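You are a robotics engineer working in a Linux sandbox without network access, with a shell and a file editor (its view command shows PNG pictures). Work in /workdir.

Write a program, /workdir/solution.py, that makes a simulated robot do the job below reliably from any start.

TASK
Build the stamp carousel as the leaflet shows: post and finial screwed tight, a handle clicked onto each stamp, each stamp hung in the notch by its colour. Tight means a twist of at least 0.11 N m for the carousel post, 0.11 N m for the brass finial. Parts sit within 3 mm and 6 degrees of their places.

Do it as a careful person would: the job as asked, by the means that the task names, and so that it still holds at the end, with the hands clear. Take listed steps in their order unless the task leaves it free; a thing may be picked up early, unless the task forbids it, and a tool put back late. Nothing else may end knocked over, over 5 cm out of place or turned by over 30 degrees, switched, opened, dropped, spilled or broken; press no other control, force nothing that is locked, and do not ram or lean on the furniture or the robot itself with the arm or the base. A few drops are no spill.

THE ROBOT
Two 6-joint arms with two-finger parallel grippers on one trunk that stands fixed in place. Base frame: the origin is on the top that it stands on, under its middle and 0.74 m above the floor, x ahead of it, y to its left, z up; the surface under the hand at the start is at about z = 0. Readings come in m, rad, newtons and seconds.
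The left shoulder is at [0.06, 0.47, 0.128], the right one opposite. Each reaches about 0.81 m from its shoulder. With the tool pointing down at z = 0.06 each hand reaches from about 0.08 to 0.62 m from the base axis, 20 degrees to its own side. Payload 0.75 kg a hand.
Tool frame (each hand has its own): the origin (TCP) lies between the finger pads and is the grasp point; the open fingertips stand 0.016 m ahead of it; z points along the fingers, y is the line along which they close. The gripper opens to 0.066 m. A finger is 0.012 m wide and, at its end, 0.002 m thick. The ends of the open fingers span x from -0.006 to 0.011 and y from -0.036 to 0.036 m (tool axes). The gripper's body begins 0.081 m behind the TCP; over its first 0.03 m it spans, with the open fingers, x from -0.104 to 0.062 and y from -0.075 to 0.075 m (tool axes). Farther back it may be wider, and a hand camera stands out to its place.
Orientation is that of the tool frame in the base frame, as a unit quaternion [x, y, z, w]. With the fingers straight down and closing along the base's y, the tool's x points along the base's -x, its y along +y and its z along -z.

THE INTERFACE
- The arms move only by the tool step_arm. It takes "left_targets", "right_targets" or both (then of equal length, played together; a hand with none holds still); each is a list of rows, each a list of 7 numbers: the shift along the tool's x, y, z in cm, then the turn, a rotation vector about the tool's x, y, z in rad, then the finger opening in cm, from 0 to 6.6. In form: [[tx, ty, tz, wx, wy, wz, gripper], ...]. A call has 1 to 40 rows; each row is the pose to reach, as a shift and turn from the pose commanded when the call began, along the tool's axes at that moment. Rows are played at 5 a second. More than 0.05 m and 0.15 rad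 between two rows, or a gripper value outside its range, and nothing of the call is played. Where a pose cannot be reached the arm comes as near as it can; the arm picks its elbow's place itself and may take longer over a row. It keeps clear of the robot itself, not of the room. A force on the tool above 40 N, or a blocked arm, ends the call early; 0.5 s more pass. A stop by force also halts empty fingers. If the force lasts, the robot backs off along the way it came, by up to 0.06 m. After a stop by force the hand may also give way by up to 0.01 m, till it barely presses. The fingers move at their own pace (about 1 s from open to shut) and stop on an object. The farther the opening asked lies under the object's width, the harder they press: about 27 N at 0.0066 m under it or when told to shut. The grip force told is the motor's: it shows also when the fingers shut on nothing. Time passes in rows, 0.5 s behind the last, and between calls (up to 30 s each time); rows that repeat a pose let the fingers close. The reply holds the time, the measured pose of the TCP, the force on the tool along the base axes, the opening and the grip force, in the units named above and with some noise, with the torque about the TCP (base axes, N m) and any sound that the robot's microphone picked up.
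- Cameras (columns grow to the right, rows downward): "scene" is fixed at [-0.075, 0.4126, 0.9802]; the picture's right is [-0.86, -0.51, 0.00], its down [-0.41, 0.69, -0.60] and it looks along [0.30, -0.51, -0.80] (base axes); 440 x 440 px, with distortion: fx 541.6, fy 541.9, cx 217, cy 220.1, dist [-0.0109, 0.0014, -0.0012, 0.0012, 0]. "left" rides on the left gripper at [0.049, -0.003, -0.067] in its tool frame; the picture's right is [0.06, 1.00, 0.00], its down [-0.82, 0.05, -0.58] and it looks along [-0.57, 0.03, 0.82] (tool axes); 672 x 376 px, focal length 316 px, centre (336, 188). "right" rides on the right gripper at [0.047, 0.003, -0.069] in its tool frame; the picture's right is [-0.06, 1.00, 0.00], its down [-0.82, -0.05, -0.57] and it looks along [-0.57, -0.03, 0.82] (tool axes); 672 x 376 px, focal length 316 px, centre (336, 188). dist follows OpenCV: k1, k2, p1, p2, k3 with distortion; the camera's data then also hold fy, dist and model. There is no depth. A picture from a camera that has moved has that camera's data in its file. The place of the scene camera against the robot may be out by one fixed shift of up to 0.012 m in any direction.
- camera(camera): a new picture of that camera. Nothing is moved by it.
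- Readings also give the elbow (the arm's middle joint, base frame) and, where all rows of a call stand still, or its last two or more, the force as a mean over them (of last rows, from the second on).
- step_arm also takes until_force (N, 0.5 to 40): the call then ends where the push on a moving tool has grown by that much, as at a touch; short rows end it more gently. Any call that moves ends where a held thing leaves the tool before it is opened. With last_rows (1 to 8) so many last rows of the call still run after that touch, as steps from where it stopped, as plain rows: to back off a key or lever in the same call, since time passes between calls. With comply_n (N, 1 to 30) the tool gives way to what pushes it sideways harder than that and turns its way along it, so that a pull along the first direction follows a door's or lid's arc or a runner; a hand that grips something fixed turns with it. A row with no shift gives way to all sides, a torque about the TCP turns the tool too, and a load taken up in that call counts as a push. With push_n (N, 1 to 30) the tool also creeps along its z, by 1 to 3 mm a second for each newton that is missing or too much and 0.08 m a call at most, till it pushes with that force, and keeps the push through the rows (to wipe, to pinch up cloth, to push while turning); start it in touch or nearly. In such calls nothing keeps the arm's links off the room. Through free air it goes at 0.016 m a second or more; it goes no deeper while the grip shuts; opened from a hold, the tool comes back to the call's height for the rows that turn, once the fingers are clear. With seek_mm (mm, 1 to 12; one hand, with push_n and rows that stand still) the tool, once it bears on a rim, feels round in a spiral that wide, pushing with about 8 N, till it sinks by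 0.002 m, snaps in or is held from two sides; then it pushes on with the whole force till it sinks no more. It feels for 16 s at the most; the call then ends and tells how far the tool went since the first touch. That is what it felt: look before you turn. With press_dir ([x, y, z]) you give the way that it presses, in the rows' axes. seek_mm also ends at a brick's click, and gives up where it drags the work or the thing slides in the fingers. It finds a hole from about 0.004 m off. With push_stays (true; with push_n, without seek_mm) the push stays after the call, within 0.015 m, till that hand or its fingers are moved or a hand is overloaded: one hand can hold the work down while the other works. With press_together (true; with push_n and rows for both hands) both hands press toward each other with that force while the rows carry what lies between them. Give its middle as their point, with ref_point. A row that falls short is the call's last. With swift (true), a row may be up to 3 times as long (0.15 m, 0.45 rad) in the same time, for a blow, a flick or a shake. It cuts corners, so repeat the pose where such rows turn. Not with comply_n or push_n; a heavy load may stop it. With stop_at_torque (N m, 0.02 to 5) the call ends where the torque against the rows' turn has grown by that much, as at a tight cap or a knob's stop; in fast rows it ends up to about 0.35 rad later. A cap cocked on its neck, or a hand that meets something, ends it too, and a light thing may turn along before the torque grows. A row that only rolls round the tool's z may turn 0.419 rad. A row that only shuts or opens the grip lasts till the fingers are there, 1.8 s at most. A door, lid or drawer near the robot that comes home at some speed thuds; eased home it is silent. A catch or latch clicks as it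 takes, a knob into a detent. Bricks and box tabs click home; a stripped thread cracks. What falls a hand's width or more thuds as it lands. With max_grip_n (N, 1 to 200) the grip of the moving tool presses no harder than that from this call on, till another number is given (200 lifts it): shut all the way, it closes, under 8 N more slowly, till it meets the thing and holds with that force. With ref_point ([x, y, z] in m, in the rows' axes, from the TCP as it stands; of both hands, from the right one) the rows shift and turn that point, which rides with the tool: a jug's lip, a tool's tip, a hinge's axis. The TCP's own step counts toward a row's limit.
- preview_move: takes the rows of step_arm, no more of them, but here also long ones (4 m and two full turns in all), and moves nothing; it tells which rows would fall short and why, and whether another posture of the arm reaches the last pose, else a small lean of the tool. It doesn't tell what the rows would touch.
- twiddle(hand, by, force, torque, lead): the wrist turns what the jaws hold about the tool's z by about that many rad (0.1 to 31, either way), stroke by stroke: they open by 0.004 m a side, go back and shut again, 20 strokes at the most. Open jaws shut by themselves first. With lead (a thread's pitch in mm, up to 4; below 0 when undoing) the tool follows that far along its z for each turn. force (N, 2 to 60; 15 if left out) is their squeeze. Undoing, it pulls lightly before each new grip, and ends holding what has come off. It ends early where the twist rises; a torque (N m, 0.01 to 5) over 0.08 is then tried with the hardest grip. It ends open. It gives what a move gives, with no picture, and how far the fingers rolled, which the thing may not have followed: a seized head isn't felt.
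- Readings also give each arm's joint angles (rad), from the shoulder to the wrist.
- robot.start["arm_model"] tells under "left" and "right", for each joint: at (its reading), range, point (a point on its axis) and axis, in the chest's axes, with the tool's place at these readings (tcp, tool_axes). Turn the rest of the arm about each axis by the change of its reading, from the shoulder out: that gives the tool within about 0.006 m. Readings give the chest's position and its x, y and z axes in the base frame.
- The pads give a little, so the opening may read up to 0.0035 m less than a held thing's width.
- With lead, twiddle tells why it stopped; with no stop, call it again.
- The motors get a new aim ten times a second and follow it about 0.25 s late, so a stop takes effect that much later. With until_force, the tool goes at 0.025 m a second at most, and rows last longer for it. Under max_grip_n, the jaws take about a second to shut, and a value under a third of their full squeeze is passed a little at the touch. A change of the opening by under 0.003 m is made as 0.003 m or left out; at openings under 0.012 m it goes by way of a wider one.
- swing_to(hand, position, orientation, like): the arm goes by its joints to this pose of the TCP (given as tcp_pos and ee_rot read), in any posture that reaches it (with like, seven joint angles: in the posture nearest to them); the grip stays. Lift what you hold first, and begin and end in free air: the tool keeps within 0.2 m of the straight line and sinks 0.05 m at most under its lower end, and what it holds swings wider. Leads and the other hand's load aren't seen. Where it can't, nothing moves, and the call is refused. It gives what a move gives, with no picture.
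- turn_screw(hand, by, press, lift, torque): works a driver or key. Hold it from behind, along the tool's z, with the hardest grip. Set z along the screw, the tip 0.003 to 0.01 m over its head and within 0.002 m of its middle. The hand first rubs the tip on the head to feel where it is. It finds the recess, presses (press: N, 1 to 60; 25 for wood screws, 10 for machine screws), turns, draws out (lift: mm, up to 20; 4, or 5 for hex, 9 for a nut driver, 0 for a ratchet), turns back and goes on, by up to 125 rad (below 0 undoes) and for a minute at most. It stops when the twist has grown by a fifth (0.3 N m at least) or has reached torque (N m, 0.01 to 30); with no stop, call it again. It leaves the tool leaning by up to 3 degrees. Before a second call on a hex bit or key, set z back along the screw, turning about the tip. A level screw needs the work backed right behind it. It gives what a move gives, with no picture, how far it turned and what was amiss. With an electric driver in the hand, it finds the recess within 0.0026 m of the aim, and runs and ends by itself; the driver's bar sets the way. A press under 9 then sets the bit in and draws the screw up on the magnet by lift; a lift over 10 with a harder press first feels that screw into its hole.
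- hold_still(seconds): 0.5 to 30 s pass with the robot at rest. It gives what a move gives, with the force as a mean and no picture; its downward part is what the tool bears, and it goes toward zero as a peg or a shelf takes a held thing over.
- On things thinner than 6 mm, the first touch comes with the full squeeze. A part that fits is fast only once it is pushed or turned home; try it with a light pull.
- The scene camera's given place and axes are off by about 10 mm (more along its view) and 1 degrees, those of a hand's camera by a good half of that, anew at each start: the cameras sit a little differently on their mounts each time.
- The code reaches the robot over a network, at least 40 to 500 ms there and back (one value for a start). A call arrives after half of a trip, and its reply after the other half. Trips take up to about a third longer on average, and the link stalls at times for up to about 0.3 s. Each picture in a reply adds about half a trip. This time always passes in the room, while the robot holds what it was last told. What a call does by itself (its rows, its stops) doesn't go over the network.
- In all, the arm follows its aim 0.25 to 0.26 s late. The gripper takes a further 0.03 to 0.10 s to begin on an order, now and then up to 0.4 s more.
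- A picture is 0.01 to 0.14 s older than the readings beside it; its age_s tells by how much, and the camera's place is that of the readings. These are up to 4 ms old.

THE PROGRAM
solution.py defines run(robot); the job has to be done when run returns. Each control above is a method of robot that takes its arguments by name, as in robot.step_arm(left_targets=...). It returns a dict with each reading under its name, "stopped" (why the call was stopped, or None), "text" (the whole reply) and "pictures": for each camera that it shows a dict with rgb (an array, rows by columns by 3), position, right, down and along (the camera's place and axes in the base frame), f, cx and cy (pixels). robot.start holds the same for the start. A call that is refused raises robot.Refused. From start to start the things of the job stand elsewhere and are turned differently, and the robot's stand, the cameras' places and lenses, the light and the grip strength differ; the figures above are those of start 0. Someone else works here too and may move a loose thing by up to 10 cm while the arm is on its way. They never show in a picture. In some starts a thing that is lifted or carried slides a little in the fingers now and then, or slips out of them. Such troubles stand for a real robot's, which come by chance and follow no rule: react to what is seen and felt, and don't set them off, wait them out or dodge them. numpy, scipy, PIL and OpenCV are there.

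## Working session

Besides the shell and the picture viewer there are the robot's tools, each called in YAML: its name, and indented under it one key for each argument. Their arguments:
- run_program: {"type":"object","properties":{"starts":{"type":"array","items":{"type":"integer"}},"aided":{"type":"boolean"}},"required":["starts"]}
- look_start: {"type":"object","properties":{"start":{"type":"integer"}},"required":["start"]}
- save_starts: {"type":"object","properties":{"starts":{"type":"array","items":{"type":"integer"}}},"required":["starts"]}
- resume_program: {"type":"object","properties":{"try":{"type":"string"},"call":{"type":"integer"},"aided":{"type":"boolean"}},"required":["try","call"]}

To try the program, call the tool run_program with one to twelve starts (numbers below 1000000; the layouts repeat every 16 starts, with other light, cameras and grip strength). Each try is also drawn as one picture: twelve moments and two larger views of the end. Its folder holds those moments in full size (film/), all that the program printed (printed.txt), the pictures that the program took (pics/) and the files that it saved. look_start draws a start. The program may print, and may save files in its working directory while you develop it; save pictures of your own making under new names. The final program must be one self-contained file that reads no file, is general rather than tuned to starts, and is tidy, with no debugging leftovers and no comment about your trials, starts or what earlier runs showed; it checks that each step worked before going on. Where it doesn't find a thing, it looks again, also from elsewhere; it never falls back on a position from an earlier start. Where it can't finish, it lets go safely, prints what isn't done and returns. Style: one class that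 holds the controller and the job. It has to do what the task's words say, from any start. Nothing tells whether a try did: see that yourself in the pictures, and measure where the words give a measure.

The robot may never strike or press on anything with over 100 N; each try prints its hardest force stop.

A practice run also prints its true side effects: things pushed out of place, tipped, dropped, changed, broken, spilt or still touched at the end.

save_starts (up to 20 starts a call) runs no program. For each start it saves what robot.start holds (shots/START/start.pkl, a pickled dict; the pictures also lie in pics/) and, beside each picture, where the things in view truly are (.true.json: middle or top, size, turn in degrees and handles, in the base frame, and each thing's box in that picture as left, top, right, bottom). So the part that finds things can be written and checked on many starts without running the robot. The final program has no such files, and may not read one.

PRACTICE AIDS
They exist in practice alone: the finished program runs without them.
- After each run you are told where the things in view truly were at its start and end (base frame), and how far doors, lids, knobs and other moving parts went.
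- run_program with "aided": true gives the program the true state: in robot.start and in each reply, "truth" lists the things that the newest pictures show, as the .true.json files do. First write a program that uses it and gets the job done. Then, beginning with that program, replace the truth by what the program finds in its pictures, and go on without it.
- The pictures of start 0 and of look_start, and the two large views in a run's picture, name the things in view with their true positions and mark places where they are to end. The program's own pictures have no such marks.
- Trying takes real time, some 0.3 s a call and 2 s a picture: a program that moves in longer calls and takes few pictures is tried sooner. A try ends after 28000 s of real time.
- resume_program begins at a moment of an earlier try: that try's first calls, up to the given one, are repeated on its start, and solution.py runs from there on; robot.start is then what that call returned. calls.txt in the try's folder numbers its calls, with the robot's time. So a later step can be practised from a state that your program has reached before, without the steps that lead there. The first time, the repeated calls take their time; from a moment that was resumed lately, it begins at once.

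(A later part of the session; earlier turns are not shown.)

```bash
cd /workdir && cat src/d_vision.py
```

```text
# ------------------------------------------------------------------------------------------------------------ the pictures

# One finger in the tool's axes, y counted from its pad: the corners that bound what it hides, and three of its sharp edges.
FINGER_HULL = mm([7, 0, 16, 0, 0, 16, 8.6, 2.2, 14.5, 15.5, 18, -20.7, 22, 24, -27, 28, 32, -50, 0, 45, -52, -29, 7, -55, -20, 5, -34], 3)
FINGER_EDGES = [(mm([15.41, 17.93, -20.7]), mm([8.56, 2.16, 14.24]), 20), (mm([7.04, -.07, 15.56]), mm([.53, -.13, 15.5]), 5),
                (mm([-2.43, .1, 13.11]), mm([-19.86, 4.99, -34.27]), 20)]
# How far the calibration may be from nought: joint offsets, the camera's shift and turn, and the joints' give under weight.
CAL_SPREAD = np.r_[np.radians([1.2, 1.2, 1.2, 2, 2, 2]), mm([7, 7, 7]), np.radians([.6, .6, .6, .1, .2, .4])]
AREA = np.array([[-.02, -.62], [.70, .36]])    # where the job's things are looked for


def project(view, points):
    local = (points - view.eye) @ view.R
    return local[..., :2] / np.maximum(local[..., 2:], 1e-3) * view.f + view.centre


def sight(view, pixels):
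    return np.c_[(pixels - view.centre) / view.f, np.ones(len(pixels))] @ view.R.T


def sample(image, pixels, border=cv2.BORDER_REPLICATE):
    flat = pixels.reshape(-1, 2)
    padded = np.zeros((len(flat) // 256 + 1, 256, 2), np.float32)
    padded.reshape(-1, 2)[:len(flat)] = np.clip(flat, -9999, 9999)
    values = cv2.remap(image, padded, None, cv2.INTER_LINEAR, borderMode=border)
    return values.reshape(-1, *image.shape[2:])[:len(flat)].reshape(pixels.shape[:-1] + image.shape[2:])


def in_view(view, pixels):
    return sample(view.free, pixels, cv2.BORDER_CONSTANT) > 250


def mount(arm):
    """The camera's place and axes in the tool's frame."""
    return arm.camera[0] + arm.cal[6:9], rotation(arm.cal[9:12]) @ arm.camera[1]


def place_camera(view):
    view.chain = forward(view.arm, view.q + bend(view.arm, view.load))
    shift, turn = mount(view.arm)
    view.eye, view.R = view.chain.p + view.chain.R @ shift, view.chain.R @ turn


def mask_fingers(view):
    free = np.full(view.image.shape[:2], 255, np.uint8)
    for side in (1, -1):
        corners = (FINGER_HULL + [0, view.width / 2, 0]) * [1, side, 1]
        hull = cv2.convexHull(project(view, view.chain.p + corners @ view.chain.R.T).astype(np.int32))
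        cv2.fillConvexPoly(free, hull, 0)
    view.free = cv2.erode(free, np.ones((7, 7), np.uint8), borderValue=0)


def outline(profile, origin, axis, eye, step):
    """Points on the visible outline of a turned body, about step apart, with their outward normals."""
    r, z = profile.T
    height = (eye - origin) @ axis
    toward = eye - origin - height * axis
    distance = norm(toward) + 1e-9
    frame = np.array([toward / distance, cross(axis, toward / distance), axis])
    dr, dz = np.diff(r), np.diff(z)
    length = np.hypot(dr, dz)
    out, up = dz / length, -dr / length
    limit = np.arccos(np.clip((out * r[:-1] - up * (height - z[:-1])) / (np.maximum(out, 1e-9) * distance), -1, 1))
    rows = []
    for i in range(len(length)):
        if 0 < limit[i] < np.pi:
            count = max(1, round(length[i] / step))
            rows += [(i + (k + .5) / count, limit[i], 0) for k in range(count)]
        if i and dr[i - 1] * dz[i] > dz[i - 1] * dr[i]:
            count = round(abs(limit[i] - limit[i - 1]) * r[i] / step)
            rows += [(i, limit[i - 1] + (limit[i] - limit[i - 1]) * (k + .5) / count, 1) for k in range(count)]
    rows = np.array(rows).reshape(-1, 3)
    index, angle, on_rim = np.r_[rows, rows * [1, -1, 1]].T
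    i, c, s, knots = index.astype(int), np.cos(angle), np.sin(angle), np.arange(len(r))
    points = np.c_[c * np.interp(index, knots, r), s * np.interp(index, knots, r), np.interp(index, knots, z)]
    rays = unit([distance, 0, height] - points)
    normals = np.c_[out[i] * c, out[i] * s, up[i]]
    rim = unit(cross(rays, np.c_[-s, c, 0 * c]))
    rim *= np.sign((rim * (normals + np.c_[out[i - 1] * c, out[i - 1] * s, up[i - 1]])).sum(1))[:, None]
    normals = np.where(on_rim[:, None] > 0, rim, normals)
    probes = (points + normals * .0003)[:, None] + rays[:, None] * np.geomspace(.002, np.hypot(z[-1], 2 * r.max()), 18)[:, None]
    seen = ~(np.hypot(probes[..., 0], probes[..., 1]) < np.interp(probes[..., 2], z, r, left=-1, right=-1)).any(1)
    return origin + points[seen] @ frame, normals[seen] @ frame


def edges(view, pixels, normals, paint, reach):
    """The offset along each normal at which the material ends, the edge's contrast, and the likeness just inside it."""
    steps = np.arange(-reach - 3, reach + 3.1, .5)
    line = pixels[:, None] + normals[:, None] * steps[:, None]
    aside = (normals[:, ::-1] * [.9, -.9])[:, None]
    rgb = sample(view.image, np.array([line - aside, line, line + aside])).astype(np.float32).mean(0)
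    like, tone = likeness(paint, rgb, 22), np.sqrt(rgb)
    jump = tone[:, 3:-9] - tone[:, 9:-3]
    contrast = norm(jump - .5 * jump.mean(-1, keepdims=True))
    inner, outer = (like[:, :-12] + like[:, 2:-10]) / 2, (like[:, 10:-2] + like[:, 12:]) / 2
    merit = contrast ** .75 * (.3 + inner) * (1.3 - outer) * np.exp(-.5 * (steps[6:-6] / (reach + 1)) ** 2)
    rows, best = np.arange(len(pixels)), merit.argmax(1)
    window = rgb[rows[:, None], best[:, None] + np.arange(13)]
    levels = (window * unit(window[:, :3].mean(1) - window[:, -3:].mean(1))[:, None]).sum(2)
    slope = levels[:, :-2] - levels[:, 2:]
    slope = np.maximum(slope - .4 * slope.max(1, keepdims=True), 0) + 1e-6
    offsets = steps[6:-6][best] + slope @ np.arange(-2.5, 2.6, .5) / slope.sum(1)
    return offsets, contrast[rows, best], likeness(paint, window[:, [0, 2]]).mean(1)


def edge_slopes(view, points, normals, pivot):
    """How each point moves along its normal in the picture as its body shifts and turns about the pivot."""
    local = (points - view.eye) @ view.R
    gradient = np.c_[normals, -(normals * local[:, :2]).sum(1) / local[:, 2]] * (view.f / local[:, 2:]) @ view.R.T
    return np.c_[gradient, cross(points - pivot, gradient)]


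def trace(view, piece, pivot, reach, solids):
    """Holds a part's outline against a picture. None if too little of it shows."""
    model, centre = PARTS[piece.kind], core_of(piece)
    depth = (centre - view.eye) @ view.R[:, 2]
    if depth < .05 or norm(centre - view.eye) > .55 or (abs(project(view, centre) - view.centre) > view.centre + 120).any():
        return None
    points, normals = outline(model.profile, piece.o, piece.a, view.eye, max(3 * depth / view.f, model.core[0] / 14))
    pixels = project(view, points)
    shown = in_view(view, pixels) & ~hidden(points, view.eye, solids)
    if shown.sum() < max(10, .2 * len(shown)):
        return None
    points, pixels, normals = points[shown], pixels[shown], unit((normals[shown] @ view.R)[:, :2])
    offsets, contrast, inner = edges(view, pixels, normals, model.paint, reach)
    sharp = ramp(contrast, (.2, .6, 99, 99)) * ramp(abs(offsets), (-1, 0, 1, 2.2))
    return Record(slopes=edge_slopes(view, points, normals, pivot), offsets=offsets, shown=shown.mean(), size=model.core[0] / depth * view.f,
                  trust=ramp(contrast, (.15, .5, 99, 99)) * (.3 + .7 * inner), sharp=sharp * ramp(contrast, (-1, 1.5, 99, 99)),
                  score=sharp.mean() * (.4 + .6 * ramp(inner.mean(), (.1, .6, 9, 9))))


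def normal_equations(slopes, offsets, trust, scale):
    weights = trust / (1 + (offsets / scale) ** 2)
    return slopes.T @ (slopes * weights[:, None]), slopes.T @ (offsets * weights)


def shifted(piece, pivot, step):
    turn = rotation(step[3:])
    return Record(kind=piece.kind, o=pivot + step[:3] + turn @ (piece.o - pivot), a=turn @ piece.a)


def fit(views, pieces, spread, solids, reaches=(6, 4, 2, 2)):
    """Fits a part, and the pieces that move with it, to their outlines in these pictures.
    spread: how far it may shift along, and turn about, the base's axes; solids: what may hide it."""
    prior = np.diag(np.asarray(spread, float) ** -2) if np.ndim(spread) == 1 else np.linalg.inv(spread)
    moved, traces = np.zeros(6), []
    for reach in reaches:
        pivot = core_of(pieces[0])
        traces = [t for piece in pieces for blinds in [np.r_[solids, solids_of(other for other in pieces if other is not piece)]]
                  for t in (trace(view, piece, pivot, reach, blinds) for view in views) if t]
        if not traces:
            return None
        slopes, offsets, trust = (np.concatenate([getattr(t, name) for t in traces]) for name in ('slopes', 'offsets', 'trust'))
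        step = np.zeros(6)
        for scale in (.6 * reach, .35 * reach, .25 * reach):
            matrix, pull = normal_equations(slopes, offsets - slopes @ step, trust * .3, scale)
            step += np.linalg.solve(matrix + prior, pull - prior @ (moved + step))
        pieces, moved = [shifted(piece, pivot, step) for piece in pieces], moved + step
    return Record(**vars(pieces[0]), pieces=pieces, information=matrix, pull=prior @ moved, moved=moved, size=traces[0].size,
                  score=np.average([t.score for t in traces], weights=[t.shown * t.size for t in traces]), shown=sum(t.shown for t in traces),
                  sharp=np.concatenate([t.sharp for t in traces]))


def plain(found, least=.55):
    """Whether a fit shows its part beyond doubt."""
    return bool(found and found.score > least and found.shown > .4)


def fit_wheel(view, wheel, spread, solids):
    """Fits the wheel by its hub and its colour dots, which also tell how it is turned. None if they don't show."""
    hub, frame = Record(kind='hub', o=wheel.o, a=wheel.a), turning(UP, wheel.a)
    ring = np.array([wheel.o + frame @ rot_z(angle) @ DOT for angle in np.arange(72) * np.pi / 36])
    pixels = project(view, ring)
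    rgb, shown = sample(view.image, pixels), in_view(view, pixels) & ~hidden(ring, view.eye, np.r_[solids, solids_of([hub])])
    votes = sum(np.roll(likeness(colour, rgb) * shown, -12 * k) for k, colour in enumerate(COLOURS))
    votes = sum(np.roll(votes, k) * (3 - abs(k)) for k in range(-2, 3)) / 9
    dots = [Record(kind=colour + ' dot', o=ring[(votes.argmax() + 12 * k) % 72], a=wheel.a) for k, colour in enumerate(COLOURS)]
    found = votes.max() > .8 and fit([view], [hub] + dots, spread, solids, (14, 8, 5, 3, 2))
    if found:
        found.kind, found.yaw = 'wheel', heading(found.pieces[1].o - found.o)
    return found or None


def guesses(views, kind, rests, count):
    """Poses at which the colours in these pictures suggest such a part, the likeliest first."""
    model = PARTS[kind]
    maps, centres, axes = [], [], []
    for view in views:
        free = (view.free[::2, ::2] > 0).astype(np.float32)
        like = likeness(model.paint, cv2.GaussianBlur(view.image, (3, 3), 0)[::2, ::2]) * free
        maps.append(np.dstack([like, free]))
        blurred = cv2.GaussianBlur(like, (0, 0), .25 * model.core[0] * view.f / max(1.15 * view.eye[2], .1))
        rows, columns = np.nonzero((blurred == cv2.dilate(blurred, np.ones((7, 7)))) & (blurred > .25))
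        best = np.argsort(-blurred[rows, columns])[:30]
        for ray in sight(view, 2. * np.c_[columns[best], rows[best]]):
            for height, tilt in rests:
                centre = view.eye + ray * (height - view.eye[2]) / min(ray[2], -1e-3)
                if norm(centre - view.eye) < .5 and (centre[:2] > AREA[0]).all() and (centre[:2] < AREA[1]).all():
                    for yaw in np.arange(16 if tilt else 1) * np.pi / 8:
                        centres.append(centre)
                        axes.append(level(yaw) * np.sin(tilt) + UP * np.cos(tilt))

    def merit(centres, axes):
        side = unit(cross(axes + [1e-3, 0, 0], UP))
        frames, origins, shares = np.stack([side, cross(axes, side), axes], 1), centres - axes * model.core[1], []
        for probes in (model.inside, model.outside):
            points, sums = origins[:, None] + probes @ frames, np.zeros((len(origins), 2))
            for view, colours in zip(views, maps):
                near = (norm(centres - view.eye) < .5) & (abs(project(view, centres) - view.centre) < view.centre + 30).all(1)
                sums[near] += sample(colours, project(view, points[near]) / 2, cv2.BORDER_CONSTANT).mean(1)
            shares.append(sums[:, 0] / (sums[:, 1] + .1 * np.sqrt(len(views))))
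        return shares[0] - .6 * shares[1]

    if not centres:
        return []
    centres, axes = np.array(centres), np.array(axes)
    order = np.argsort(-merit(centres, axes))
    cells = np.c_[centres[order] / model.core[0], axes[order] * 1.5].round()
    order = order[np.sort(np.unique(cells, axis=0, return_index=True)[1])[:count]]
    centres, axes, rows = centres[order], axes[order], np.arange(len(order))
    for step in max(model.profile[-1, 1], 2 * model.core[0]) * np.array([.2, .12, .07, .035]):
        trials = centres[:, None] + step * np.array([0 * UP] + [level(a + step * 999) for a in np.arange(8) * np.pi / 4])
        merits = merit(trials.reshape(-1, 3), axes.repeat(9, 0)).reshape(-1, 9)
        centres, best = trials[rows, merits.argmax(1)], merits.max(1)
    return [Record(kind=kind, o=centres[i] - axes[i] * model.core[1], a=axes[i]) for i in np.argsort(-best) if best[i] > .12]


def deepest_shade(views, block):
    """The chroma of the most colourful patches of a block, which tells red from pink however the light bleaches their tops."""
    first, second = across(block.a)
    rim = np.array([.016 * (np.cos(a) * first + np.sin(a) * second) + z * block.a for a in np.arange(24) * np.pi / 12 for z in (.006, .013)])
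    pixels = [project(view, block.o + rim) for view in views]
    hue, chroma, _ = shades(np.concatenate([sample(view.image, p)[in_view(view, p)] for view, p in zip(views, pixels)]))
    return np.percentile(np.r_[chroma[abs(hue + 10) < 26], 0], 90)


def overlap(first, second):
    """Whether two parts would claim the same room."""
    inner = first.o + np.outer(np.linspace(.25, .75, 5) * PARTS[first.kind].profile[-1, 1], first.a)
    return solid_distance(inner, solids_of([second])).min() < .002
```

```bash
cd /workdir && cat src/e_world.py src/f_class.py src/g_see.py src/h_room.py
```

```text
# ---------------------------------------------------------------------------------------------------------------- the room

LEAFLET_LEAN = np.radians(30)
BOARD_HALF = mm([80, 57.5, 5])
BOARD_PEGS = mm([(x, y, 5) for x in (-55, 0, 55) for y in (-30, 30)])
CLUTTER_TOP = .03
CELL = .003
CELLS = np.stack(np.meshgrid(np.arange(*AREA[:, 0], CELL), np.arange(*AREA[:, 1], CELL), 0.), -1)[:, :, 0]


def cell_of(points):
    return (points[..., :2] - AREA[0]) / CELL


# Cylinders that stand for the trunk and the arms' bases.
ROBOT = np.array([(0, 0, 0, *UP, .08, .6)] + [(.06, y, 0, *UP, r, h) for y in (-.47, .47) for r, h in ((.115, .03), (.07, .19))])
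# Cuts through a finger: z, least and most x, inner and outer y from the pad, and the room to be left round it.
FINGER_CUTS = mm([16, 0, 7, 0, 2, 0, 10, -3, 9, 0, 4.5, 0, 3, -6, 10.5, 1, 8, 0, -5, -9, 12, 1.5, 11, .5, -13, -12, 14, 2, 15, 1,
                  -21, -15, 15.5, 3, 18, 1.5, -33, -20, 19, 4, 23, 2, -45, -25, 23, 5, 27, 3, -58, -29, 26, 5, 29, 4], 6)
# Balls that fill the rest of the hand: rail, camera, bracket and wrist.
HAND_BALLS = mm([(x, y, z, 14) for x, z in ((-13, -82), (13, -82), (-23, -98), (23, -98)) for y in range(-66, 67, 22)]
                + [(x, y, z, 14) for x, z in ((36, -70), (52, -68), (53, -88)) for y in (-9, 9)]
                + [(x, y, z, 18) for x in (-54, -80, -106) for y in (-14, 14) for z in (-106, -126)]
                + [(0, 0, z, 42) for z in range(-120, -221, -25)])


@lru_cache(None)
def hand_balls(opening_mm):
    fingers = [(x, side * (opening_mm / 2000 + y), z, room) for z, low, high, inner, outer, room in FINGER_CUTS
               for side in (1, -1) for x, y in ((low, inner), (high, inner), (low, outer), ((low + high) / 2, outer), (high, outer))]
    return np.r_[fingers, HAND_BALLS]


def hold_of(kind, lean=0., skew=0., shallow=0.):
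    """How a part sits in the hand, as its origin and axis in the tool's frame. The hand leans from that axis about the line of
    the pads, and is skewed about its own z."""
    top, side, x, back = PARTS[kind].grasp
    axis = rot_z(skew) @ rot_y(-lean) @ -UP
    height, x = (top, x) if abs(lean) < .3 else (side, .003)
    return Record(kind=kind, o=[x, 0, .016 - back + shallow] - axis * height, a=axis, lean=lean, skew=skew,
                  price=1.2 * bool(shallow) + 4 * abs(skew))


def in_room(hold, chain):
    return Record(kind=hold.kind, o=chain.p + chain.R @ hold.o, a=chain.R @ hold.a)


def block_of(handle, colour):
    return Record(kind=colour, o=handle.o - handle.a * BLOCK_TOP, a=handle.a)


def bring(hold, origin, axis, R):
    """The tool's pose, turned the least from R, that has what it holds at this place."""
    R = turning(R @ hold.a, axis) @ R
    return origin - R @ hold.o, R


def upward(R):
    """The steepest way up between the pads."""
    return unit(UP - R[2, 1] * R[:, 1])


def strain(q, R):
    """How awkward and inexact these postures are."""
    return (5 * np.maximum(.75 - q[:, 2], 0) + 3 * np.maximum(q[:, 2] - 2.4, 0) + .15 * q[:, 3] ** 2 + 6 * np.maximum(.7 - q[:, 4], 0)
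            + 1.2 * (1 + R[:, 2, 2]) + 3 * R[:, 2, 1] ** 2)

class Trouble(Exception):
    """A step did not go as planned and has to be tried again."""


class Carousel:
    """The controller and the job."""

    def __init__(self, robot):
        self.robot = robot
        self.left, self.right = self.arms = [self.new_arm(hand, index) for index, hand in enumerate(('left', 'right'))]
        self.read(robot.start)
        for arm in self.arms:
            arm.aim = arm.q + slack(arm, arm.q)[0]
        self.parts = [Record(kind=kind, o=NOWHERE, a=UP, known=False, spot=None, seat=None, block=None, done=False)
                      for kind in ('foot', 'post', 'wheel', 'finial') + COLOURS + ('handle',) * 6]
        self.foot, self.post, self.wheel, self.finial = self.parts[:4]
        self.blocks, self.handles = self.parts[4:10], self.parts[10:]
        self.anchor, self.wheel_yaw = self.foot, 0.    # the part by which the carousel is followed; the heading of the red notch
        self.foot.seat, self.foot.done, self.site = np.zeros(3), True, None    # site: where the foot is to be moved to
        self.views, self.spots, self.doubts, self.leaflets, self.boards = [], [], [], [], []
        self.clutter, self.unknown = np.ones(CELLS.shape[:2], np.float32), np.zeros(CELLS.shape[:2], np.float32)
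        self.least_gap, self.whim, self.reviews, self.shaken = .0015, 0 * UP, 0, False

    @property
    def things(self):
        """The parts whose places are known."""
        return [thing for thing in self.parts if thing.known]

    def new_arm(self, hand, index):
        start = self.robot.start
        model, picture = start['arm_model'][hand], start['pictures'][hand]
        (p, R), (eye, axes) = tool_pose(start, hand), camera_pose(picture)
        limits = np.array(model['range'])[JOINTS] * [[1], [1], [1], [.7], [1], [1]] + [.04, -.04]
        limits[0], limits[2, 1] = (-INWARD, 2) if hand == 'left' else (-2, INWARD), FOLDED
        return Record(name=hand, index=index, shoulder=np.add(model['point'][1], start['chest position']), limits=limits,
                      signs=np.array([-1, 1, 1, -1, 1, -1] if hand == 'left' else [1] * 6),
                      camera=(R.T @ (eye - p), R.T @ axes), cal=np.zeros(15), cal_prior=(np.zeros(15), np.diag(CAL_SPREAD ** -2)),
                      side=np.zeros(6), opening=OPEN, held=None, parked=False)

    def read(self, reply):
        self.reply = reply
        for arm in self.arms:
            arm.q = np.array(reply[arm.name + '_joint angles'])[JOINTS] * arm.signs
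            chain = forward(arm, arm.q)
            jacobian = cross(chain.axes, chain.p - chain.points).T
            miss = tool_pose(reply, arm.name)[0] - chain.p
            arm.q = arm.q + np.clip(jacobian.T @ np.linalg.solve(jacobian @ jacobian.T + .01 * np.eye(3), miss), -5e-4, 5e-4)
            arm.width = reply[arm.name + '_grip_width']

    # ---- seeing

    def snap(self, arm):
        picture = self.robot.camera(camera=arm.name)['pictures'][arm.name]
        view = Record(arm=arm, q=arm.q, load=weight(forward(arm, arm.q)), width=arm.width, image=np.ascontiguousarray(picture['rgb']),
                      f=picture['f'], centre=np.array([picture['cx'], picture['cy']]) - .5, sightings={})
        place_camera(view)
        mask_fingers(view)
        return view

    def fit_fingers(self, arm, views):
        """Tells how the camera sits on its mount from where the open fingers show in its pictures."""
        backdrop = np.sort([view.image for view in views], axis=0)[-2]
        gradient = [cv2.Sobel(np.sqrt(cv2.GaussianBlur(backdrop[..., 1].astype(np.float32), (0, 0), 3)), -1, *d) for d in ((1, 0), (0, 1))]
        view = Record(image=backdrop, f=views[0].f, centre=views[0].centre)
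        view.eye, view.R = mount(arm)
        points, normals = [], []
        for side in (1, -1):
            for first, last, count in FINGER_EDGES:
                points.append((np.linspace(first, last, count) + [0, views[0].width / 2, 0]) * [1, side, 1])
                along = unit(np.diff(project(view, points[-1][[0, -1]]), axis=0)[0])
                normals += [side * np.array([-along[1], along[0]])] * count
        points, normals = np.concatenate(points), np.array(normals)
        shifts = np.stack(np.meshgrid(*[np.arange(-.02, .0201, .0016)] * 3), -1).reshape(-1, 3)
        pixels = project(view, points - shifts[:, None])
        merit = sum(sample(g, pixels, cv2.BORDER_CONSTANT) * n for g, n in zip(gradient, normals.T)).mean(1)
        arm.cal[6:9] = shifts[merit.argmax()]
        prior = np.diag(CAL_SPREAD[6:12] ** -2)
        for reach in (8, 5, 3, 2, 2):
            view.eye, view.R = mount(arm)
            pixels = project(view, points)
            offsets, contrast, _ = edges(view, pixels, normals, 'black', reach)
            trust = ramp(contrast, (.5, 1.5, 99, 99)) * (abs(pixels - view.centre) < view.centre - 4).all(1)
            matrix, pull = normal_equations(-edge_slopes(view, points, normals, view.eye), offsets, trust, .5 * reach)
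            arm.cal[6:12] += np.linalg.solve(matrix + prior, pull - prior @ arm.cal[6:12])
        mean, information = arm.cal_prior
        mean[6:12] = arm.cal[6:12]
        information[6:12, 6:12] = np.linalg.inv(np.linalg.inv(matrix + prior) + np.diag([.0003] * 3 + [.002] * 3) ** 2)
        for view in views:
            place_camera(view)
            mask_fingers(view)

    def others(self, *things):
        return solids_of([thing for thing in self.things if not among(thing, things)])

    def put(self, thing, origin, axis=UP):
        """Notes that a thing has come to rest at a new place."""
        thing.o, thing.a, thing.known = np.array(origin), np.array(axis), True
        spread, model = np.array([.03, .03, .004, .15, .15, .15]), PARTS[thing.kind]
        core = core_of(thing)
        supports = (0, BOARD_TOP, BLOCK_TOP) if upright(thing) and thing.kind == 'handle' else (0, BOARD_TOP)
        support = min(supports if thing.seat is None else thing.seat[2:], key=lambda z: abs(core[2] - z - model.core[int(upright(thing))]))
        height = support + model.core[int(upright(thing))]
        if upright(thing) and abs(core[2] - height) < .005:
            thing.o, thing.a = core * FLAT + UP * support, UP
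            spread[2:] = .0002 + support / 50, .002, .002, .002
        elif thing.kind == 'handle' and abs(core[2] - height) < .0035:
            thing.o, spread[2] = thing.o + UP * (height - core[2]), .0005
        thing.spot = Record(index=len(self.spots), core=core_of(thing), a=thing.a, first=(core_of(thing), thing.a), spread=spread)
        self.spots.append(thing.spot)
        self.follow()
        return thing

    def seat(self, thing, offset):
        """Notes that a part sits on the carousel, this far from the foot's middle."""
        thing.seat = offset
        if thing is self.wheel:
            self.anchor = self.put(thing, self.foot.o * FLAT + offset)
        self.follow()

    def forget(self, thing):
        """Notes that a thing has to be looked for. Till then the arms keep clear of where it was."""
        thing.known, thing.spot = False, None
        if thing is not self.anchor:
            thing.seat = None
        self.follow()

    def follow(self):
        """Keeps the fitted parts with what they are fitted to."""
        for thing in self.parts:
            if thing.seat is not None and thing is not self.anchor:
                thing.o, thing.a = self.anchor.o * FLAT + rot_z(self.wheel_yaw) @ thing.seat, UP
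                thing.known, thing.spot = self.anchor.known, None
            if thing.block:
                thing.block.o, thing.block.a = thing.o - thing.a * BLOCK_TOP, thing.a
                thing.block.known, thing.block.spot = thing.known, None

    def missing(self):
        """The parts that have to be looked for."""
        fitted = [handle.block for handle in self.handles]
        return [thing for thing in self.parts if not thing.known and (thing.seat is None or thing is self.anchor) and not among(thing, fitted)]

    def note(self, view, thing, found):
        """Keeps a fit, in the camera's axes, as a measurement for the calibration."""
        covariance = np.linalg.inv(found.information + np.diag([400.] * 3 + [4.] * 3))
        offset, ray = covariance @ found.pull, core_of(found) - view.eye
        covariance[:3, :3] += np.eye(3) * (.0016 * norm(ray)) ** 2 + np.outer(ray, ray) * (.7 / found.size) ** 2
        covariance[3:, 3:] += np.eye(3) * .03 ** 2
        to_camera = np.kron(np.eye(2), view.R.T)
        whiten = np.linalg.cholesky(np.linalg.inv(to_camera @ covariance @ to_camera.T)).T
        view.sightings[thing.spot.index] = (ray @ view.R, found.a @ view.R, to_camera @ offset, whiten)

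    def adjust(self, scales=(3,)):
        """Fits the calibration of both arms and the places of all things to every measurement so far."""
        size = 30 + 6 * len(self.spots)
        for scale in scales:
            matrix, pull = np.zeros((size, size)), np.zeros(size)
            for arm in self.arms:
                block = slice(15 * arm.index, 15 * arm.index + 15)
                matrix[block, block], pull[block] = arm.cal_prior[1], arm.cal_prior[1] @ (arm.cal_prior[0] - arm.cal)
            for spot in self.spots:
                block = slice(30 + 6 * spot.index, 36 + 6 * spot.index)
                matrix[block, block] = np.diag(spot.spread ** -2)
                pull[block] = np.r_[spot.first[0] - spot.core, cross(spot.a, spot.first[1])] / spot.spread ** 2
            for view in self.views:
                chain, to_camera = view.chain, np.kron(np.eye(2), view.R.T)
                for index, (core, axis, offset, whiten) in view.sightings.items():
                    spot = self.spots[index]
                    error = whiten @ (np.r_[(spot.core - view.eye) @ view.R - core, cross(axis, spot.a @ view.R)] - offset)
                    joints = np.c_[cross(chain.axes, spot.core - chain.points), chain.axes]
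                    loaded = joints * view.load[:, None]
                    motion = np.r_[joints, np.c_[chain.R.T, np.zeros((3, 3))], np.c_[cross(chain.R.T, spot.core - view.eye), chain.R.T],
                                   [loaded[1], loaded[2], loaded[3] + loaded[4]]]
                    slopes = whiten @ to_camera @ np.c_[-motion.T, np.eye(6)]
                    where = np.r_[15 * view.arm.index + np.arange(15), 30 + 6 * index + np.arange(6)]
                    trust = 1 / (1 + error @ error / scale ** 2)
                    matrix[np.ix_(where, where)] += trust * slopes.T @ slopes
                    pull[where] -= trust * slopes.T @ error
            step = np.linalg.solve(matrix, pull)
            for arm in self.arms:
                arm.cal = arm.cal + step[15 * arm.index:15 * arm.index + 15]
            for spot, change in zip(self.spots, step[30:].reshape(-1, 6)):
                spot.core, spot.a = spot.core + change[:3], rotation(change[3:]) @ spot.a
            for view in self.views:
                place_camera(view)
        for thing in self.things:
            if thing.spot:
                thing.a = thing.spot.a
                thing.o = thing.spot.core - thing.a * PARTS[thing.kind].core[1]
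        self.follow()

    def refit(self, view, thing, leeway=.003, reaches=(5, 3, 2)):
        """The thing as this one picture shows it, or None. How the wheel is turned is noted on the way."""
        spread = [leeway, leeway, leeway / 3] + [.01 + leeway * 2 if upright(thing) else .05] * 3
        solids = np.r_[self.others(thing, thing.block), solids_of(in_room(hold, view.chain) for hold in self.load(view.arm))]
        if thing.kind != 'wheel':
            clicked = thing.block and thing.block.done
            return fit([view], [thing, block_of(thing, thing.block.kind)] if clicked else [thing], spread, solids, reaches)
        found = fit_wheel(view, thing, spread[:5] + [.3], solids)
        if plain(found, .7):
            self.wheel_yaw = found.yaw
            self.follow()
        return found

    def measure_all(self, views, leeway, reaches):
        for view in views:
            view.sightings = {}
            for thing in self.things:
                found = thing.spot and self.refit(view, thing, leeway, reaches)
                if plain(found):
                    self.note(view, thing, found)
        self.adjust((12, 6, 3, 3))

    def search(self, kind, views, rests, leeway=.002, tries=10):
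        """Parts of this kind that the pictures show and that are not known yet, the surest first."""
        tried, found, solids = [], [], self.others()
        for guess in guesses(views, kind, rests, 5 * tries):
            core = core_of(guess)
            if any(norm(core - c) < .6 * PARTS[kind].core[0] and guess.a @ a > .85 for c, a in tried):
                continue
            if any(overlap(guess, thing) for thing in self.things + [f for f in found if f.score > .75]) \
                    or any(box_distance(core[None], leaflet)[0] < 0 for leaflet in self.leaflets):
                continue
            near = sorted((view for view in views if in_view(view, project(view, core))), key=lambda view: norm(view.eye - core))[:6]
            tried.append((core, guess.a))
            reach = round(max(7, PARTS[kind].core[0] * 350))
            spread = [.01, .01, leeway] + [leeway * 5 if upright(guess) else .2] * 3
            result = fit(near, [guess], spread, solids, (reach, reach // 2 + 2, 4, 2, 2))
            if result and result.score > .5 and result.shown > .55 and abs(result.moved[2]) < .003 + 2 * leeway \
                    and abs(result.a[2] - guess.a[2]) < .3:
                result.merit = result.score - .15 / result.shown - .1 * (not upright(result))
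                if kind not in ('red', 'pink') or (deepest_shade(near, result) > .8) == (kind == 'red'):
                    found.append(result)
            if len(tried) >= tries:
                break
        kept = []
        for result in sorted(found, key=lambda f: -f.merit):
            if not any(overlap(result, other) or overlap(other, result) for other in kept + self.things):
                kept.append(result)
        return kept

    def calibrate(self, views):
        """The first calibration: parts that exist only once, found in each picture on its own, tie the pictures together."""
        for arm in self.arms:
            self.fit_fingers(arm, [view for view in views if view.arm is arm])
        for thing in [self.foot, self.wheel, self.post] + self.blocks[:5]:
            seen = [(view, found) for view in views
                    for found in self.search(thing.kind, [view], PARTS[thing.kind].rests[:1], .006, 3) if found.score > .6]
            groups = [[(view, other) for view, other in seen if norm(other.o - found.o) < .05] for _, found in seen]
            group = max(groups, key=lambda group: sum(found.score - .55 for _, found in group), default=[])
            if len(group) > 1:
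                self.put(thing, np.mean([found.o for _, found in group], axis=0) * FLAT)
                for view, found in group:
                    self.note(view, thing, found)
        self.views += views
        self.adjust((50, 20, 10, 5, 3))
        self.measure_all(views, .005, (8, 5, 3, 2))

    def find(self, kind, views):
        """Adds the parts of a kind that are missing, as far as the pictures show them."""
        rests = PARTS[kind].rests if kind != self.anchor.kind else [(self.anchor.seat[2] + PARTS[kind].core[1], 0)]
        for rests, least in ((rests, .5),) if kind == 'handle' else ((rests[:1], .7), (rests, .55)):
            wanted = [thing for thing in self.missing() if thing.kind == kind]
            results = self.search(kind, views, rests, tries=6 + 10 * len(wanted)) if wanted else []
            for thing, found in zip(wanted, sorted((found for found in results if found.score > least), key=self.doubted)):
                self.put(thing, found.o, found.a)

    def doubted(self, thing):
        """Whether this is taken for a handle at a place where a close look has shown none."""
        return thing.kind == 'handle' and any(norm(core_of(thing) - place) < .01 for place in self.doubts)

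    def take_stock(self, views):
        for kind in ('foot', 'wheel', 'post') + COLOURS + ('finial', 'handle'):
            self.find(kind, views)
        for handle in self.handles:
            for block in self.blocks:
                if handle.spot and block.spot and norm(core_of(block_of(handle, block.kind)) - core_of(block)) < .01:
                    handle.block = block
        self.follow()

    # ---- the room

    def learn_mat(self, arm, views):
        cells = [project(view, CELLS[::4, ::4].reshape(-1, 3)) for view in views]
        tints = tint(np.concatenate([sample(view.image, p)[in_view(view, p)] for view, p in zip(views, cells)]))
        green = tints[(tints * np.exp(-2.1j)).real > .04]
        arm.mat = np.median(green.real) + 1j * np.median(green.imag)

    def map_leaflets(self, views):
        """The leaflets lean back in one plane: the one in which their print agrees between the pictures."""
        prints = []
        for view in views:
            grey, free = np.log(view.image[..., 1].astype(np.float32) + 20), (view.free > 0).astype(np.float32)
            fine, coarse = (cv2.GaussianBlur(grey * free, (0, 0), s) / (cv2.GaussianBlur(free, (0, 0), s) + 1e-3) for s in (2, 8))
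            prints.append(np.clip(fine - coarse, -.15, .15) * free)

        def axes(yaw):
            return rot_z(yaw) @ rot_y(LEAFLET_LEAN)

        def pixels(view, plane, along, upward):
            frame = axes(plane[1])
            return project(view, [plane[0], 0, 0] + along[:, None] * frame[:, 1] + upward[:, None, None] * frame[:, 2])

        def agreement(plane):
            grid = np.arange(-.42, .4, .007), np.arange(.01, .25, .007)
            layers = np.array([sample(image, pixels(view, plane, *grid), cv2.BORDER_CONSTANT) for view, image in zip(views, prints)])
            return (layers.sum(0) ** 2 - (layers ** 2).sum(0)).mean()

        plane = max(((d, yaw) for d in np.arange(.42, .66, .007) for yaw in np.arange(-.15, .16, .05)), key=agreement)
        for step in (1, .5, .25):
            plane = max(((plane[0] + d * step * .004, plane[1] + yaw * step * .02) for d in (-1, 0, 1) for yaw in (-1, 0, 1)), key=agreement)
        along, paper, seen = np.arange(-.6, .7, .003), 0, 0
        for view in views:
            where = pixels(view, plane, along, np.arange(.012, .09, .003))
            shown = in_view(view, where)
            paper, seen = paper + (shown & ~bare(view.arm, sample(view.image, where))).sum(0), seen + shown.sum(0)
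        printed = cv2.morphologyEx((paper >= .7 * seen).astype(np.uint8), cv2.MORPH_OPEN, np.ones((5, 1)))
        printed = cv2.morphologyEx(printed, cv2.MORPH_CLOSE, np.ones((21, 1))).ravel()
        self.leaflets = []
        for first, last in np.nonzero(np.diff(np.r_[0, printed, 0]))[0].reshape(-1, 2):
            if last - first > 20:
                low, high = along[first] - .003, along[last - 1] + .003
                centre = [plane[0], 0, 0] + axes(plane[1]) @ [.1, (low + high) / 2, .13]
                self.leaflets.append(Record(centre=centre, axes=axes(plane[1]), half=np.array([.1, (high - low) / 2, .18])))

    def plan_view(self, views, height, judge):
        """Each picture's verdict on each cell of the table at this height; not a number where it does not show the cell."""
        cells, solids, layers = CELLS.reshape(-1, 3) + UP * height, self.others(), []
        for view in views:
            pixels, layer = project(view, cells), np.full(len(cells), np.nan, np.float32)
            shown = np.nonzero(in_view(view, pixels) & (norm(cells - view.eye) < .5))[0]
            for chunk in np.array_split(shown, 8):
                chunk = chunk[~hidden(cells[chunk], view.eye, solids, .003)]
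                layer[chunk] = judge(view.arm, sample(view.image, pixels[chunk]))
            layers.append(layer.reshape(CELLS.shape[:2]))
        return np.array(layers)

    def map_board(self, views):
        layers = self.plan_view(views, BOARD_TOP, lambda _, rgb: likeness('beech', rgb) - .5)
        wood = (np.nansum(layers, 0) / (np.isfinite(layers).sum(0) + .5)).astype(np.float32)
        wood[CELLS[..., 0] > np.min([box.centre[0] for box in self.leaflets] + [1.]) - .14] = 0
        inner = np.array([(x, y, 0) for x in np.linspace(-1, 1, 21) for y in np.linspace(-1, 1, 15)]) * (BOARD_HALF - .002)
        edge = inner[(abs(inner[:, :2]) > BOARD_HALF[:2] - .003).any(1)]
        outer = edge * (BOARD_HALF + .005) / (BOARD_HALF - .002 + 1e-9)

        def cover(pose):
            inside, rim, outside = (sample(wood, cell_of(points @ rot_z(pose[2]).T + [*pose[:2], 0])).mean() for points in (inner, edge, outer))
            return inside + rim - outside

        middle = CELLS[np.unravel_index(cv2.blur(wood, (33, 33)).argmax(), wood.shape)]
        pose = max((np.array([middle[0] + x, middle[1] + y, yaw]) for x in (-.02, 0, .02) for y in (-.02, 0, .02)
                    for yaw in np.arange(18) * np.pi / 18), key=cover)
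        for step in (.008, .008, .004, .004, .002, .002, .001, .001):
            pose = max((pose + (np.array(move) - 1) * [step, step, step * 10] for move in np.ndindex(3, 3, 3)), key=cover)
        self.boards = [Record(centre=np.array([*pose[:2], BOARD_TOP / 2]), axes=rot_z(pose[2]), half=BOARD_HALF)] if cover(pose) > .3 else []

    def map_clutter(self, views):
        """Whatever else lies on the mat, as each cell's distance from it and from all that has not been seen."""
        def empty(arm, rgb):
            _, chroma, value = shades(rgb)
            return bare(arm, rgb) | (chroma < .25) & (value > 190)

        layers = self.plan_view(views, 0, empty)
        cells, looks = CELLS.reshape(-1, 3), np.isfinite(layers).sum(0)
        known = np.min([solid_distance(cells, solids_of([thing])) for thing in self.things] + [np.ones(len(cells))]
                       + [box_distance(cells, box) - .006 for box in self.boards + self.leaflets], axis=0).reshape(looks.shape) < .012
        taken = np.where(looks > 0, np.nansum(layers > .5, 0) < .2 * looks + .1, self.clutter == 0) & ~known
        taken = cv2.morphologyEx(taken.astype(np.uint8), cv2.MORPH_OPEN, np.ones((4, 4)))
        unseen = cv2.morphologyEx(((looks == 0) & (self.unknown == 0) & ~known).astype(np.uint8), cv2.MORPH_OPEN, np.ones((7, 7)))
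        self.clutter, self.unknown = (cv2.distanceTransform(1 - mask, cv2.DIST_L2, 5) * CELL for mask in (taken, taken | unseen))

    def map_room(self, views):
        self.calibrate(views)
        for arm in self.arms:
            self.learn_mat(arm, [view for view in views if view.arm is arm])
        self.map_leaflets(views)
        for _ in range(2):
            self.take_stock(views)
            self.measure_all(views, .003, (6, 3, 2))
        self.map_board(views)
        self.map_clutter(views)
```

```bash
cd /workdir && cat src/i_plan.py src/j_move.py
```

```text
    # ---- planning

    def scene(self, *ignored):
        pegs = [(*(board.centre + board.axes @ peg), *UP, .0035, .008) for board in self.boards for peg in BOARD_PEGS]
        return np.r_[solids_of(thing for thing in self.parts if not among(thing, ignored)), ROBOT, np.reshape(pegs, (-1, 8))]

    def load(self, arm):
        """The parts in a hand, in the tool's frame."""
        hold = arm.held
        return [] if not hold else [hold, block_of(hold, hold.thing.block.kind)] if hold.thing.block else [hold]

    def gaps(self, scene, chain, balls):
        """The room between the arm and the parts, the table, the clutter, the leaflets and the board."""
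        forearm = np.linspace(chain.points[2], chain.points[3], 8)
        points, radii = np.r_[chain.p + balls[:, :3] @ chain.R.T, forearm], np.r_[balls[:, 3], [.04] * 8]
        low = (points[:, 2] - radii).min()
        tops = np.maximum(scene[:, 2], scene[:, 2] + scene[:, 5] * scene[:, 7]) + scene[:, 6] * np.hypot(scene[:, 3], scene[:, 4])
        found = [solid_distance(points, scene[tops > low - .03]), 1.5 * points[:, 2],
                 np.hypot(sample(self.clutter, cell_of(points)), np.maximum(points[:, 2] - CLUTTER_TOP, 0))]
        return np.array([(distance - radii).min() for distance in found + [box_distance(points, box) for box in self.leaflets + self.boards]])

    def crowding(self, scene, chain, opening):
        gaps = self.gaps(scene, chain, hand_balls(round(opening * 1000)))
        return np.inf if gaps.min() < self.least_gap else 3 * (np.maximum(1 - gaps / .008, 0) ** 2).sum()

    def best_grip(self, arm, hold, place, scene, bound=np.inf, via=UP * .035, toward=0 * UP, roll=None):
        """The best pose in which the hand has this hold on a part at this place, or None. The arm must also reach the pose shifted
        by via; the camera is to look toward the given direction, and the last joint is to stand near roll."""
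        _, first = bring(hold, place.o, place.a, np.eye(3))
        R = Rotation.from_rotvec(np.outer(np.arange(36) * np.pi / 18, place.a)).as_matrix() @ first
        p = place.o - R @ hold.o
        q, shifted = inverse(arm, p, R), inverse(arm, p + via, R)
        costs = (hold.price + (strain(q, R) + strain(shifted, R)) / 2 + .06 * abs(q[:, 5] - (roll or arm.q[5]))
                 + norm(toward) + R[..., 0] @ (toward + self.whim))
        usable = (R[:, 2, 2] < -.35) & (abs(R[:, 2, 1]) < .6) & (np.minimum(q, shifted)[:, 4] > .35) & (abs(q[:, 5]) < 2.8)
        costs, best = np.where(usable & np.isfinite(costs), costs, np.inf), None
        for i in np.argsort(costs):
            for play, price in ((.013, 0), (.006, .7)):
                if costs[i] + price < bound:
                    opening = PARTS[hold.kind].width[1] + play + .01 * abs(hold.skew)
                    cost = costs[i] + price + self.crowding(scene, forward(arm, q[i]), opening)
                    if cost < bound:
                        best, bound = Record(arm=arm, hold=hold, place=place, p=p[i], R=R[i], opening=opening, cost=cost), cost
        return best

    def top_grip(self, thing, bound=np.inf):
        return self.best_grip(self.right, hold_of(thing.kind), thing, self.scene(thing, thing.block), bound)

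    def suits(self, site, radius=.1):
        """Whether the right arm can work on a carousel that stands here: over its axis, and this far out all round it."""
        places = [(site + UP * height, (0,)) for height in (.026, .095)]
        places += [(site + level(angle) * radius + UP * NOTCH[2], (0, .26, -.26)) for angle in np.arange(12) * np.pi / 6]
        return all(any(self.best_grip(self.right, hold_of('handle', lean), Record(o=origin, a=UP), ROBOT, 3) for lean in leans)
                   for origin, leans in places)

    def room_at(self, cells, scene):
        return np.min([solid_distance(cells + UP * .005, scene), sample(self.unknown, cell_of(cells))]
                      + [box_distance(cells, box) for box in self.boards + self.leaflets], axis=0)

    def free_places(self, kind, height, standing, scene):
        """Ways for a part to stand or lie on the mat with room round it, each with a price for how well they suit the right arm."""
        cells, site = CELLS[::5, ::5].reshape(-1, 3), self.foot.o * FLAT if self.site is None else self.site
        if kind == 'foot':
            return [Record(kind=kind, o=site, a=UP, price=0)]
        room = self.room_at(cells, scene) - max(PARTS[kind].core[0] - .018, 0)
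        from_foot, reach = norm(cells - site) - .06 * (kind == 'wheel'), norm(cells[:, :2] - self.right.shoulder[:2])
        prices = (3 * np.maximum(1 - room / .06, 0) ** 2 + 25 * np.maximum(reach - .46, 0) + 25 * np.maximum(.24 - reach, 0)
                  + 30 * np.maximum(.17 - from_foot, 0) + 20 * np.maximum(.2 - norm(cells), 0) + 2 * norm(cells - [.28, -.12, 0]))
        usable = (room > (.028 if standing else .04)) & (from_foot > .125) & (reach < .66) & (cells[:, 0] > .1)
        chosen, places, model = np.zeros((0, 3)), [], PARTS[kind]
        for i in np.argsort(prices):
            if usable[i] and len(chosen) < 50 and (norm(chosen - cells[i]) > .035).all():
                chosen = np.r_[chosen, cells[i:i + 1]]
                if standing:
                    poses, leans = [(cells[i] + UP * height, UP)], [0]
                else:
                    tilt, leans = np.radians(96) if height else [tilt for _, tilt in model.rests if tilt][0], np.radians([52, -52])
                    axes = [level(yaw) * np.sin(tilt) + UP * np.cos(tilt) for yaw in np.arange(8) * np.pi / 4]
                    poses = [(cells[i] + UP * max(model.core[0], .0125) - axis * (model.core[1] - [.015, .015, 0]), axis) for axis in axes]
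                for origin, axis in poses:
                    place = Record(kind=kind, o=origin, a=axis)
                    grips = [self.best_grip(self.right, hold_of(kind, lean), place, scene, 3) for lean in leans]
                    place.price = prices[i] + min([grip.cost for grip in grips if grip] + [7])
                    places.append(place)
        return sorted(places, key=lambda place: place.price)

    def best_place(self, arm, hold, places, scene, bound=14.):
        best = None
        for place in places:
            grip = place.price < bound and self.best_grip(arm, hold, place, scene, bound - place.price)
            if grip:
                grip.cost += place.price
                best, bound = grip, grip.cost
        return best

    def best_move(self, things):
        """The cheapest way to take one of these like things and set it down where the right arm can go on with it: the grip,
        and the places that are free for it. None if there is no way."""
        kind, height, options = things[0].kind, BLOCK_TOP if things[0].block else 0, []
        for thing in things:
            scene = self.scene(thing, thing.block)
            holds = ([(lean, 0, 0) for lean in (0, 15, -15, 28, -28, 40, -40)] if upright(thing) else
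                     [(lean * sign, skew, shallow) for lean in (45, 52, 59, 66, 78, 90, 105, 120) for sign in (1, -1)
                      for skew in (0, .35, -.35) for shallow in (0, .003)])
            for arm in self.arms:
                for lean, skew, shallow in holds:
                    grip = self.best_grip(arm, hold_of(kind, np.radians(lean), skew, shallow), thing, scene, 16)
                    if grip:
                        cost = grip.cost + .5 * (arm is self.left)
                        options += [(cost, grip, True)] * (abs(lean) < 70) + [(cost + 4, grip, False)] * (not upright(thing))
        scene = self.scene(*things, things[0].block) if len(things) == 1 else self.scene()
        places, prices, best, bound = {}, {}, None, np.inf
        for cost, grip, standing in sorted(options, key=lambda option: option[0]):
            if cost + .6 >= bound:
                break
            if standing not in places:
                places[standing] = self.free_places(kind, height, standing, scene)
            key = grip.arm.name, grip.hold.lean, standing
            if key not in prices:
                place = self.best_place(grip.arm, hold_of(kind, grip.hold.lean), places[standing], scene, min(14, bound - cost))
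                prices[key] = place.cost if place else np.inf
            if cost + prices[key] < bound:
                best, bound = (grip, standing), cost + prices[key]
        return best

    # ---- moving

    def send(self, arm, rows, **options):
        """Plays rows, and tells why they ended early if they did."""
        rows = [[*map(float, row), min(6.6, 100 * float(arm.opening))] for row in rows]
        self.read(self.robot.step_arm(**{arm.name + '_targets': rows}, **options))
        arm.parked = False
        stop = self.reply['stopped'] or 'out of reach' in self.reply['text'] and 'out of reach'
        if stop:
            arm.aim = arm.q + slack(arm, arm.q)[0]
        if arm.held and arm.width < .5 * PARTS[arm.held.kind].width[0]:
            hold, arm.held = arm.held, None
            raise Trouble(f'the {hold.kind} has slipped out of the hand')
        return stop

    def command(self, arm, aims):
        """Plays these aims for the joints."""
        aims = subdivide(arm, [arm.aim] + aims, .047, .142)
        for first in range(0, len(aims), 40):
            start, batch = forward(arm, arm.aim), aims[first:first + 40]
            arm.aim, chains = batch[-1], [forward(arm, aim) for aim in batch]
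            stop = self.send(arm, [np.r_[(chain.p - start.p) @ start.R * 100, rotvec(start.R.T @ chain.R)] for chain in chains])
            if stop:
                raise Trouble(f'the {arm.name} arm was stopped: {stop}')

    def play(self, arm, path, touching=False):
        """Takes the joints through these postures, aiming beyond each by what they are known to trail."""
        first, last, aims = arm.q, arm.q, [arm.aim]
        for q in path:
            moved = abs(q - last) > .001
            arm.side, last = np.where(moved, np.sign(q - last), arm.side), np.where(moved, q, last)
            sag, friction = slack(arm, q)
            aims.append(np.where(moved, q + sag + arm.side * friction, aims[-1]))
        self.command(arm, aims[1:] + aims[-1:])
        if not touching:
            sag, friction = slack(arm, arm.q)
            lag = arm.aim - arm.q - sag
            miss = lag - np.where(abs(arm.q - first) > .004, arm.side * friction, np.clip(lag, -friction, friction))
            arm.aim = arm.aim - miss + np.clip(.7 * miss, -.006, .006)

    def line(self, arm, p, R, step=.02, touching=False):
        """Takes the tool straight to a pose."""
        now = true_chain(arm, arm.q)
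        turn = rotvec(now.R.T @ R)
        shares = np.linspace(0, 1, int(max(norm(p - now.p) / step, norm(turn) / .12)) + 2)[1:]
        path = [solve(arm, now.p + (p - now.p) * share, now.R @ rotation(turn * share)) for share in shares]
        if any(q is None for q in path) or abs(np.diff([arm.q] + path, axis=0)).max() > 1:
            raise Trouble(f'the {arm.name} arm cannot reach along a line')
        self.play(arm, path, touching)

    def settle(self, arm, p, R, tolerance=.001, tries=3, step=.02):
        """Goes to a pose and corrects what the arm falls short by; tells what is left."""
        for _ in range(tries):
            self.line(arm, p, R, step)
            miss = true_chain(arm, arm.q).p - p
            if norm(miss) < tolerance:
                break
        return miss

    def rise(self, arm, height, step=.02):
        """Lifts the tool between the pads, by less where the arm does not reach."""
        now = true_chain(arm, arm.q)
        for share in (1, .7, .4):
            p = now.p + upward(now.R) * height * share
            if solve(arm, p, now.R) is not None:
                return self.line(arm, p, now.R, step)

    def raised(self, arm, q, height):
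        """The posture with the tool lifted to this height, and drawn toward the shoulder as far as need be."""
        now = true_chain(arm, q)
        for pull in np.arange(0, .2, .01):
            lifted = solve(arm, now.p + UP * max(0, height - now.p[2]) + unit((arm.shoulder - now.p) * FLAT) * pull, now.R)
            if lifted is not None and lifted[2] > min(q[2] - .01, .5) and abs(lifted - q).max() < 1.5:
                return lifted
        return q

    def travel(self, arm, goal):
        """Goes to a posture by the lowest way that keeps the hand, and what it holds, clear of everything."""
        scene = self.scene()
        carried = [np.c_[hold.o + PARTS[hold.kind].rims @ turning(UP, hold.a).T, np.full(len(PARTS[hold.kind].rims), .004)]
                   for hold in self.load(arm)]
        balls = np.concatenate([hand_balls(round(1000 * (arm.width if arm.held else arm.opening)))] + carried)
        ends = [true_chain(arm, q) for q in (arm.q, goal)]
        spare = [self.gaps(scene, chain, balls) - .003 for chain in ends]
        best, best_margin = None, -np.inf
        for height in [0] + [min(end.p[2] for end in ends) + lift for lift in (.03, .06, .09, .12, .16, .2)]:
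            corners = [arm.q, self.raised(arm, arm.q, height), self.raised(arm, goal, height), goal] if height else [arm.q, goal]
            margin = np.inf
            for chain in (true_chain(arm, q) for q in subdivide(arm, corners, .02, .15)):
                needed = np.min([gaps + .3 * norm(chain.p - end.p) for gaps, end in zip(spare, ends)] + [0 * spare[0] + .022], axis=0)
                margin = min(margin, (self.gaps(scene, chain, balls) - needed).min())
            if margin > best_margin:
                best, best_margin = corners, margin
            if margin > 0:
                break
        legs = [subdivide(arm, leg, .04, .135) for leg in zip(best, best[1:]) if abs(leg[1] - leg[0]).max() > 1e-3]
        if legs:
            self.play(arm, [q for leg in legs for q in leg + leg[-1:]][:-1])

    def go(self, arm, p, R):
        goal = solve(arm, p, R)
        if goal is None:
            raise Trouble(f'the {arm.name} arm cannot reach a pose')
        self.travel(arm, goal)

    def park(self, arm):
        if not arm.parked:
            self.travel(arm, station(arm, REST[arm.name]))
            arm.parked = True

    def use(self, arm):
        """Gets the other arm out of this one's way."""
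        self.park(self.arms[1 - arm.index])

    def grip(self, arm, opening):
        arm.opening = opening
        self.send(arm, [np.zeros(6)])

    def roll(self, arm, angle, sink=0., step=.4, **options):
        """Turns the tool about its own z, and moves it along z."""
        arm.aim = arm.aim + [0, 0, 0, 0, 0, angle]
        shares = np.linspace(0, 1, int(abs(angle) / step) + 2)[1:]
        return self.send(arm, np.outer(shares, [0, 0, 100 * sink, 0, 0, angle]), **options)

    def press(self, arm, *forces):
        """Presses straight down with the fingertips with these forces in turn, by aiming each joint beyond where it stands."""
        chain, (sag, friction) = forward(arm, arm.q), slack(arm, arm.q)
        levers = -cross(chain.axes, chain.p + chain.R[:, 2] * .016 - chain.points)[:, 2]
        self.command(arm, [arm.q + sag + GIVE * levers * force + friction * np.clip(levers * force / 2, -.6, .6) for force in forces])
```

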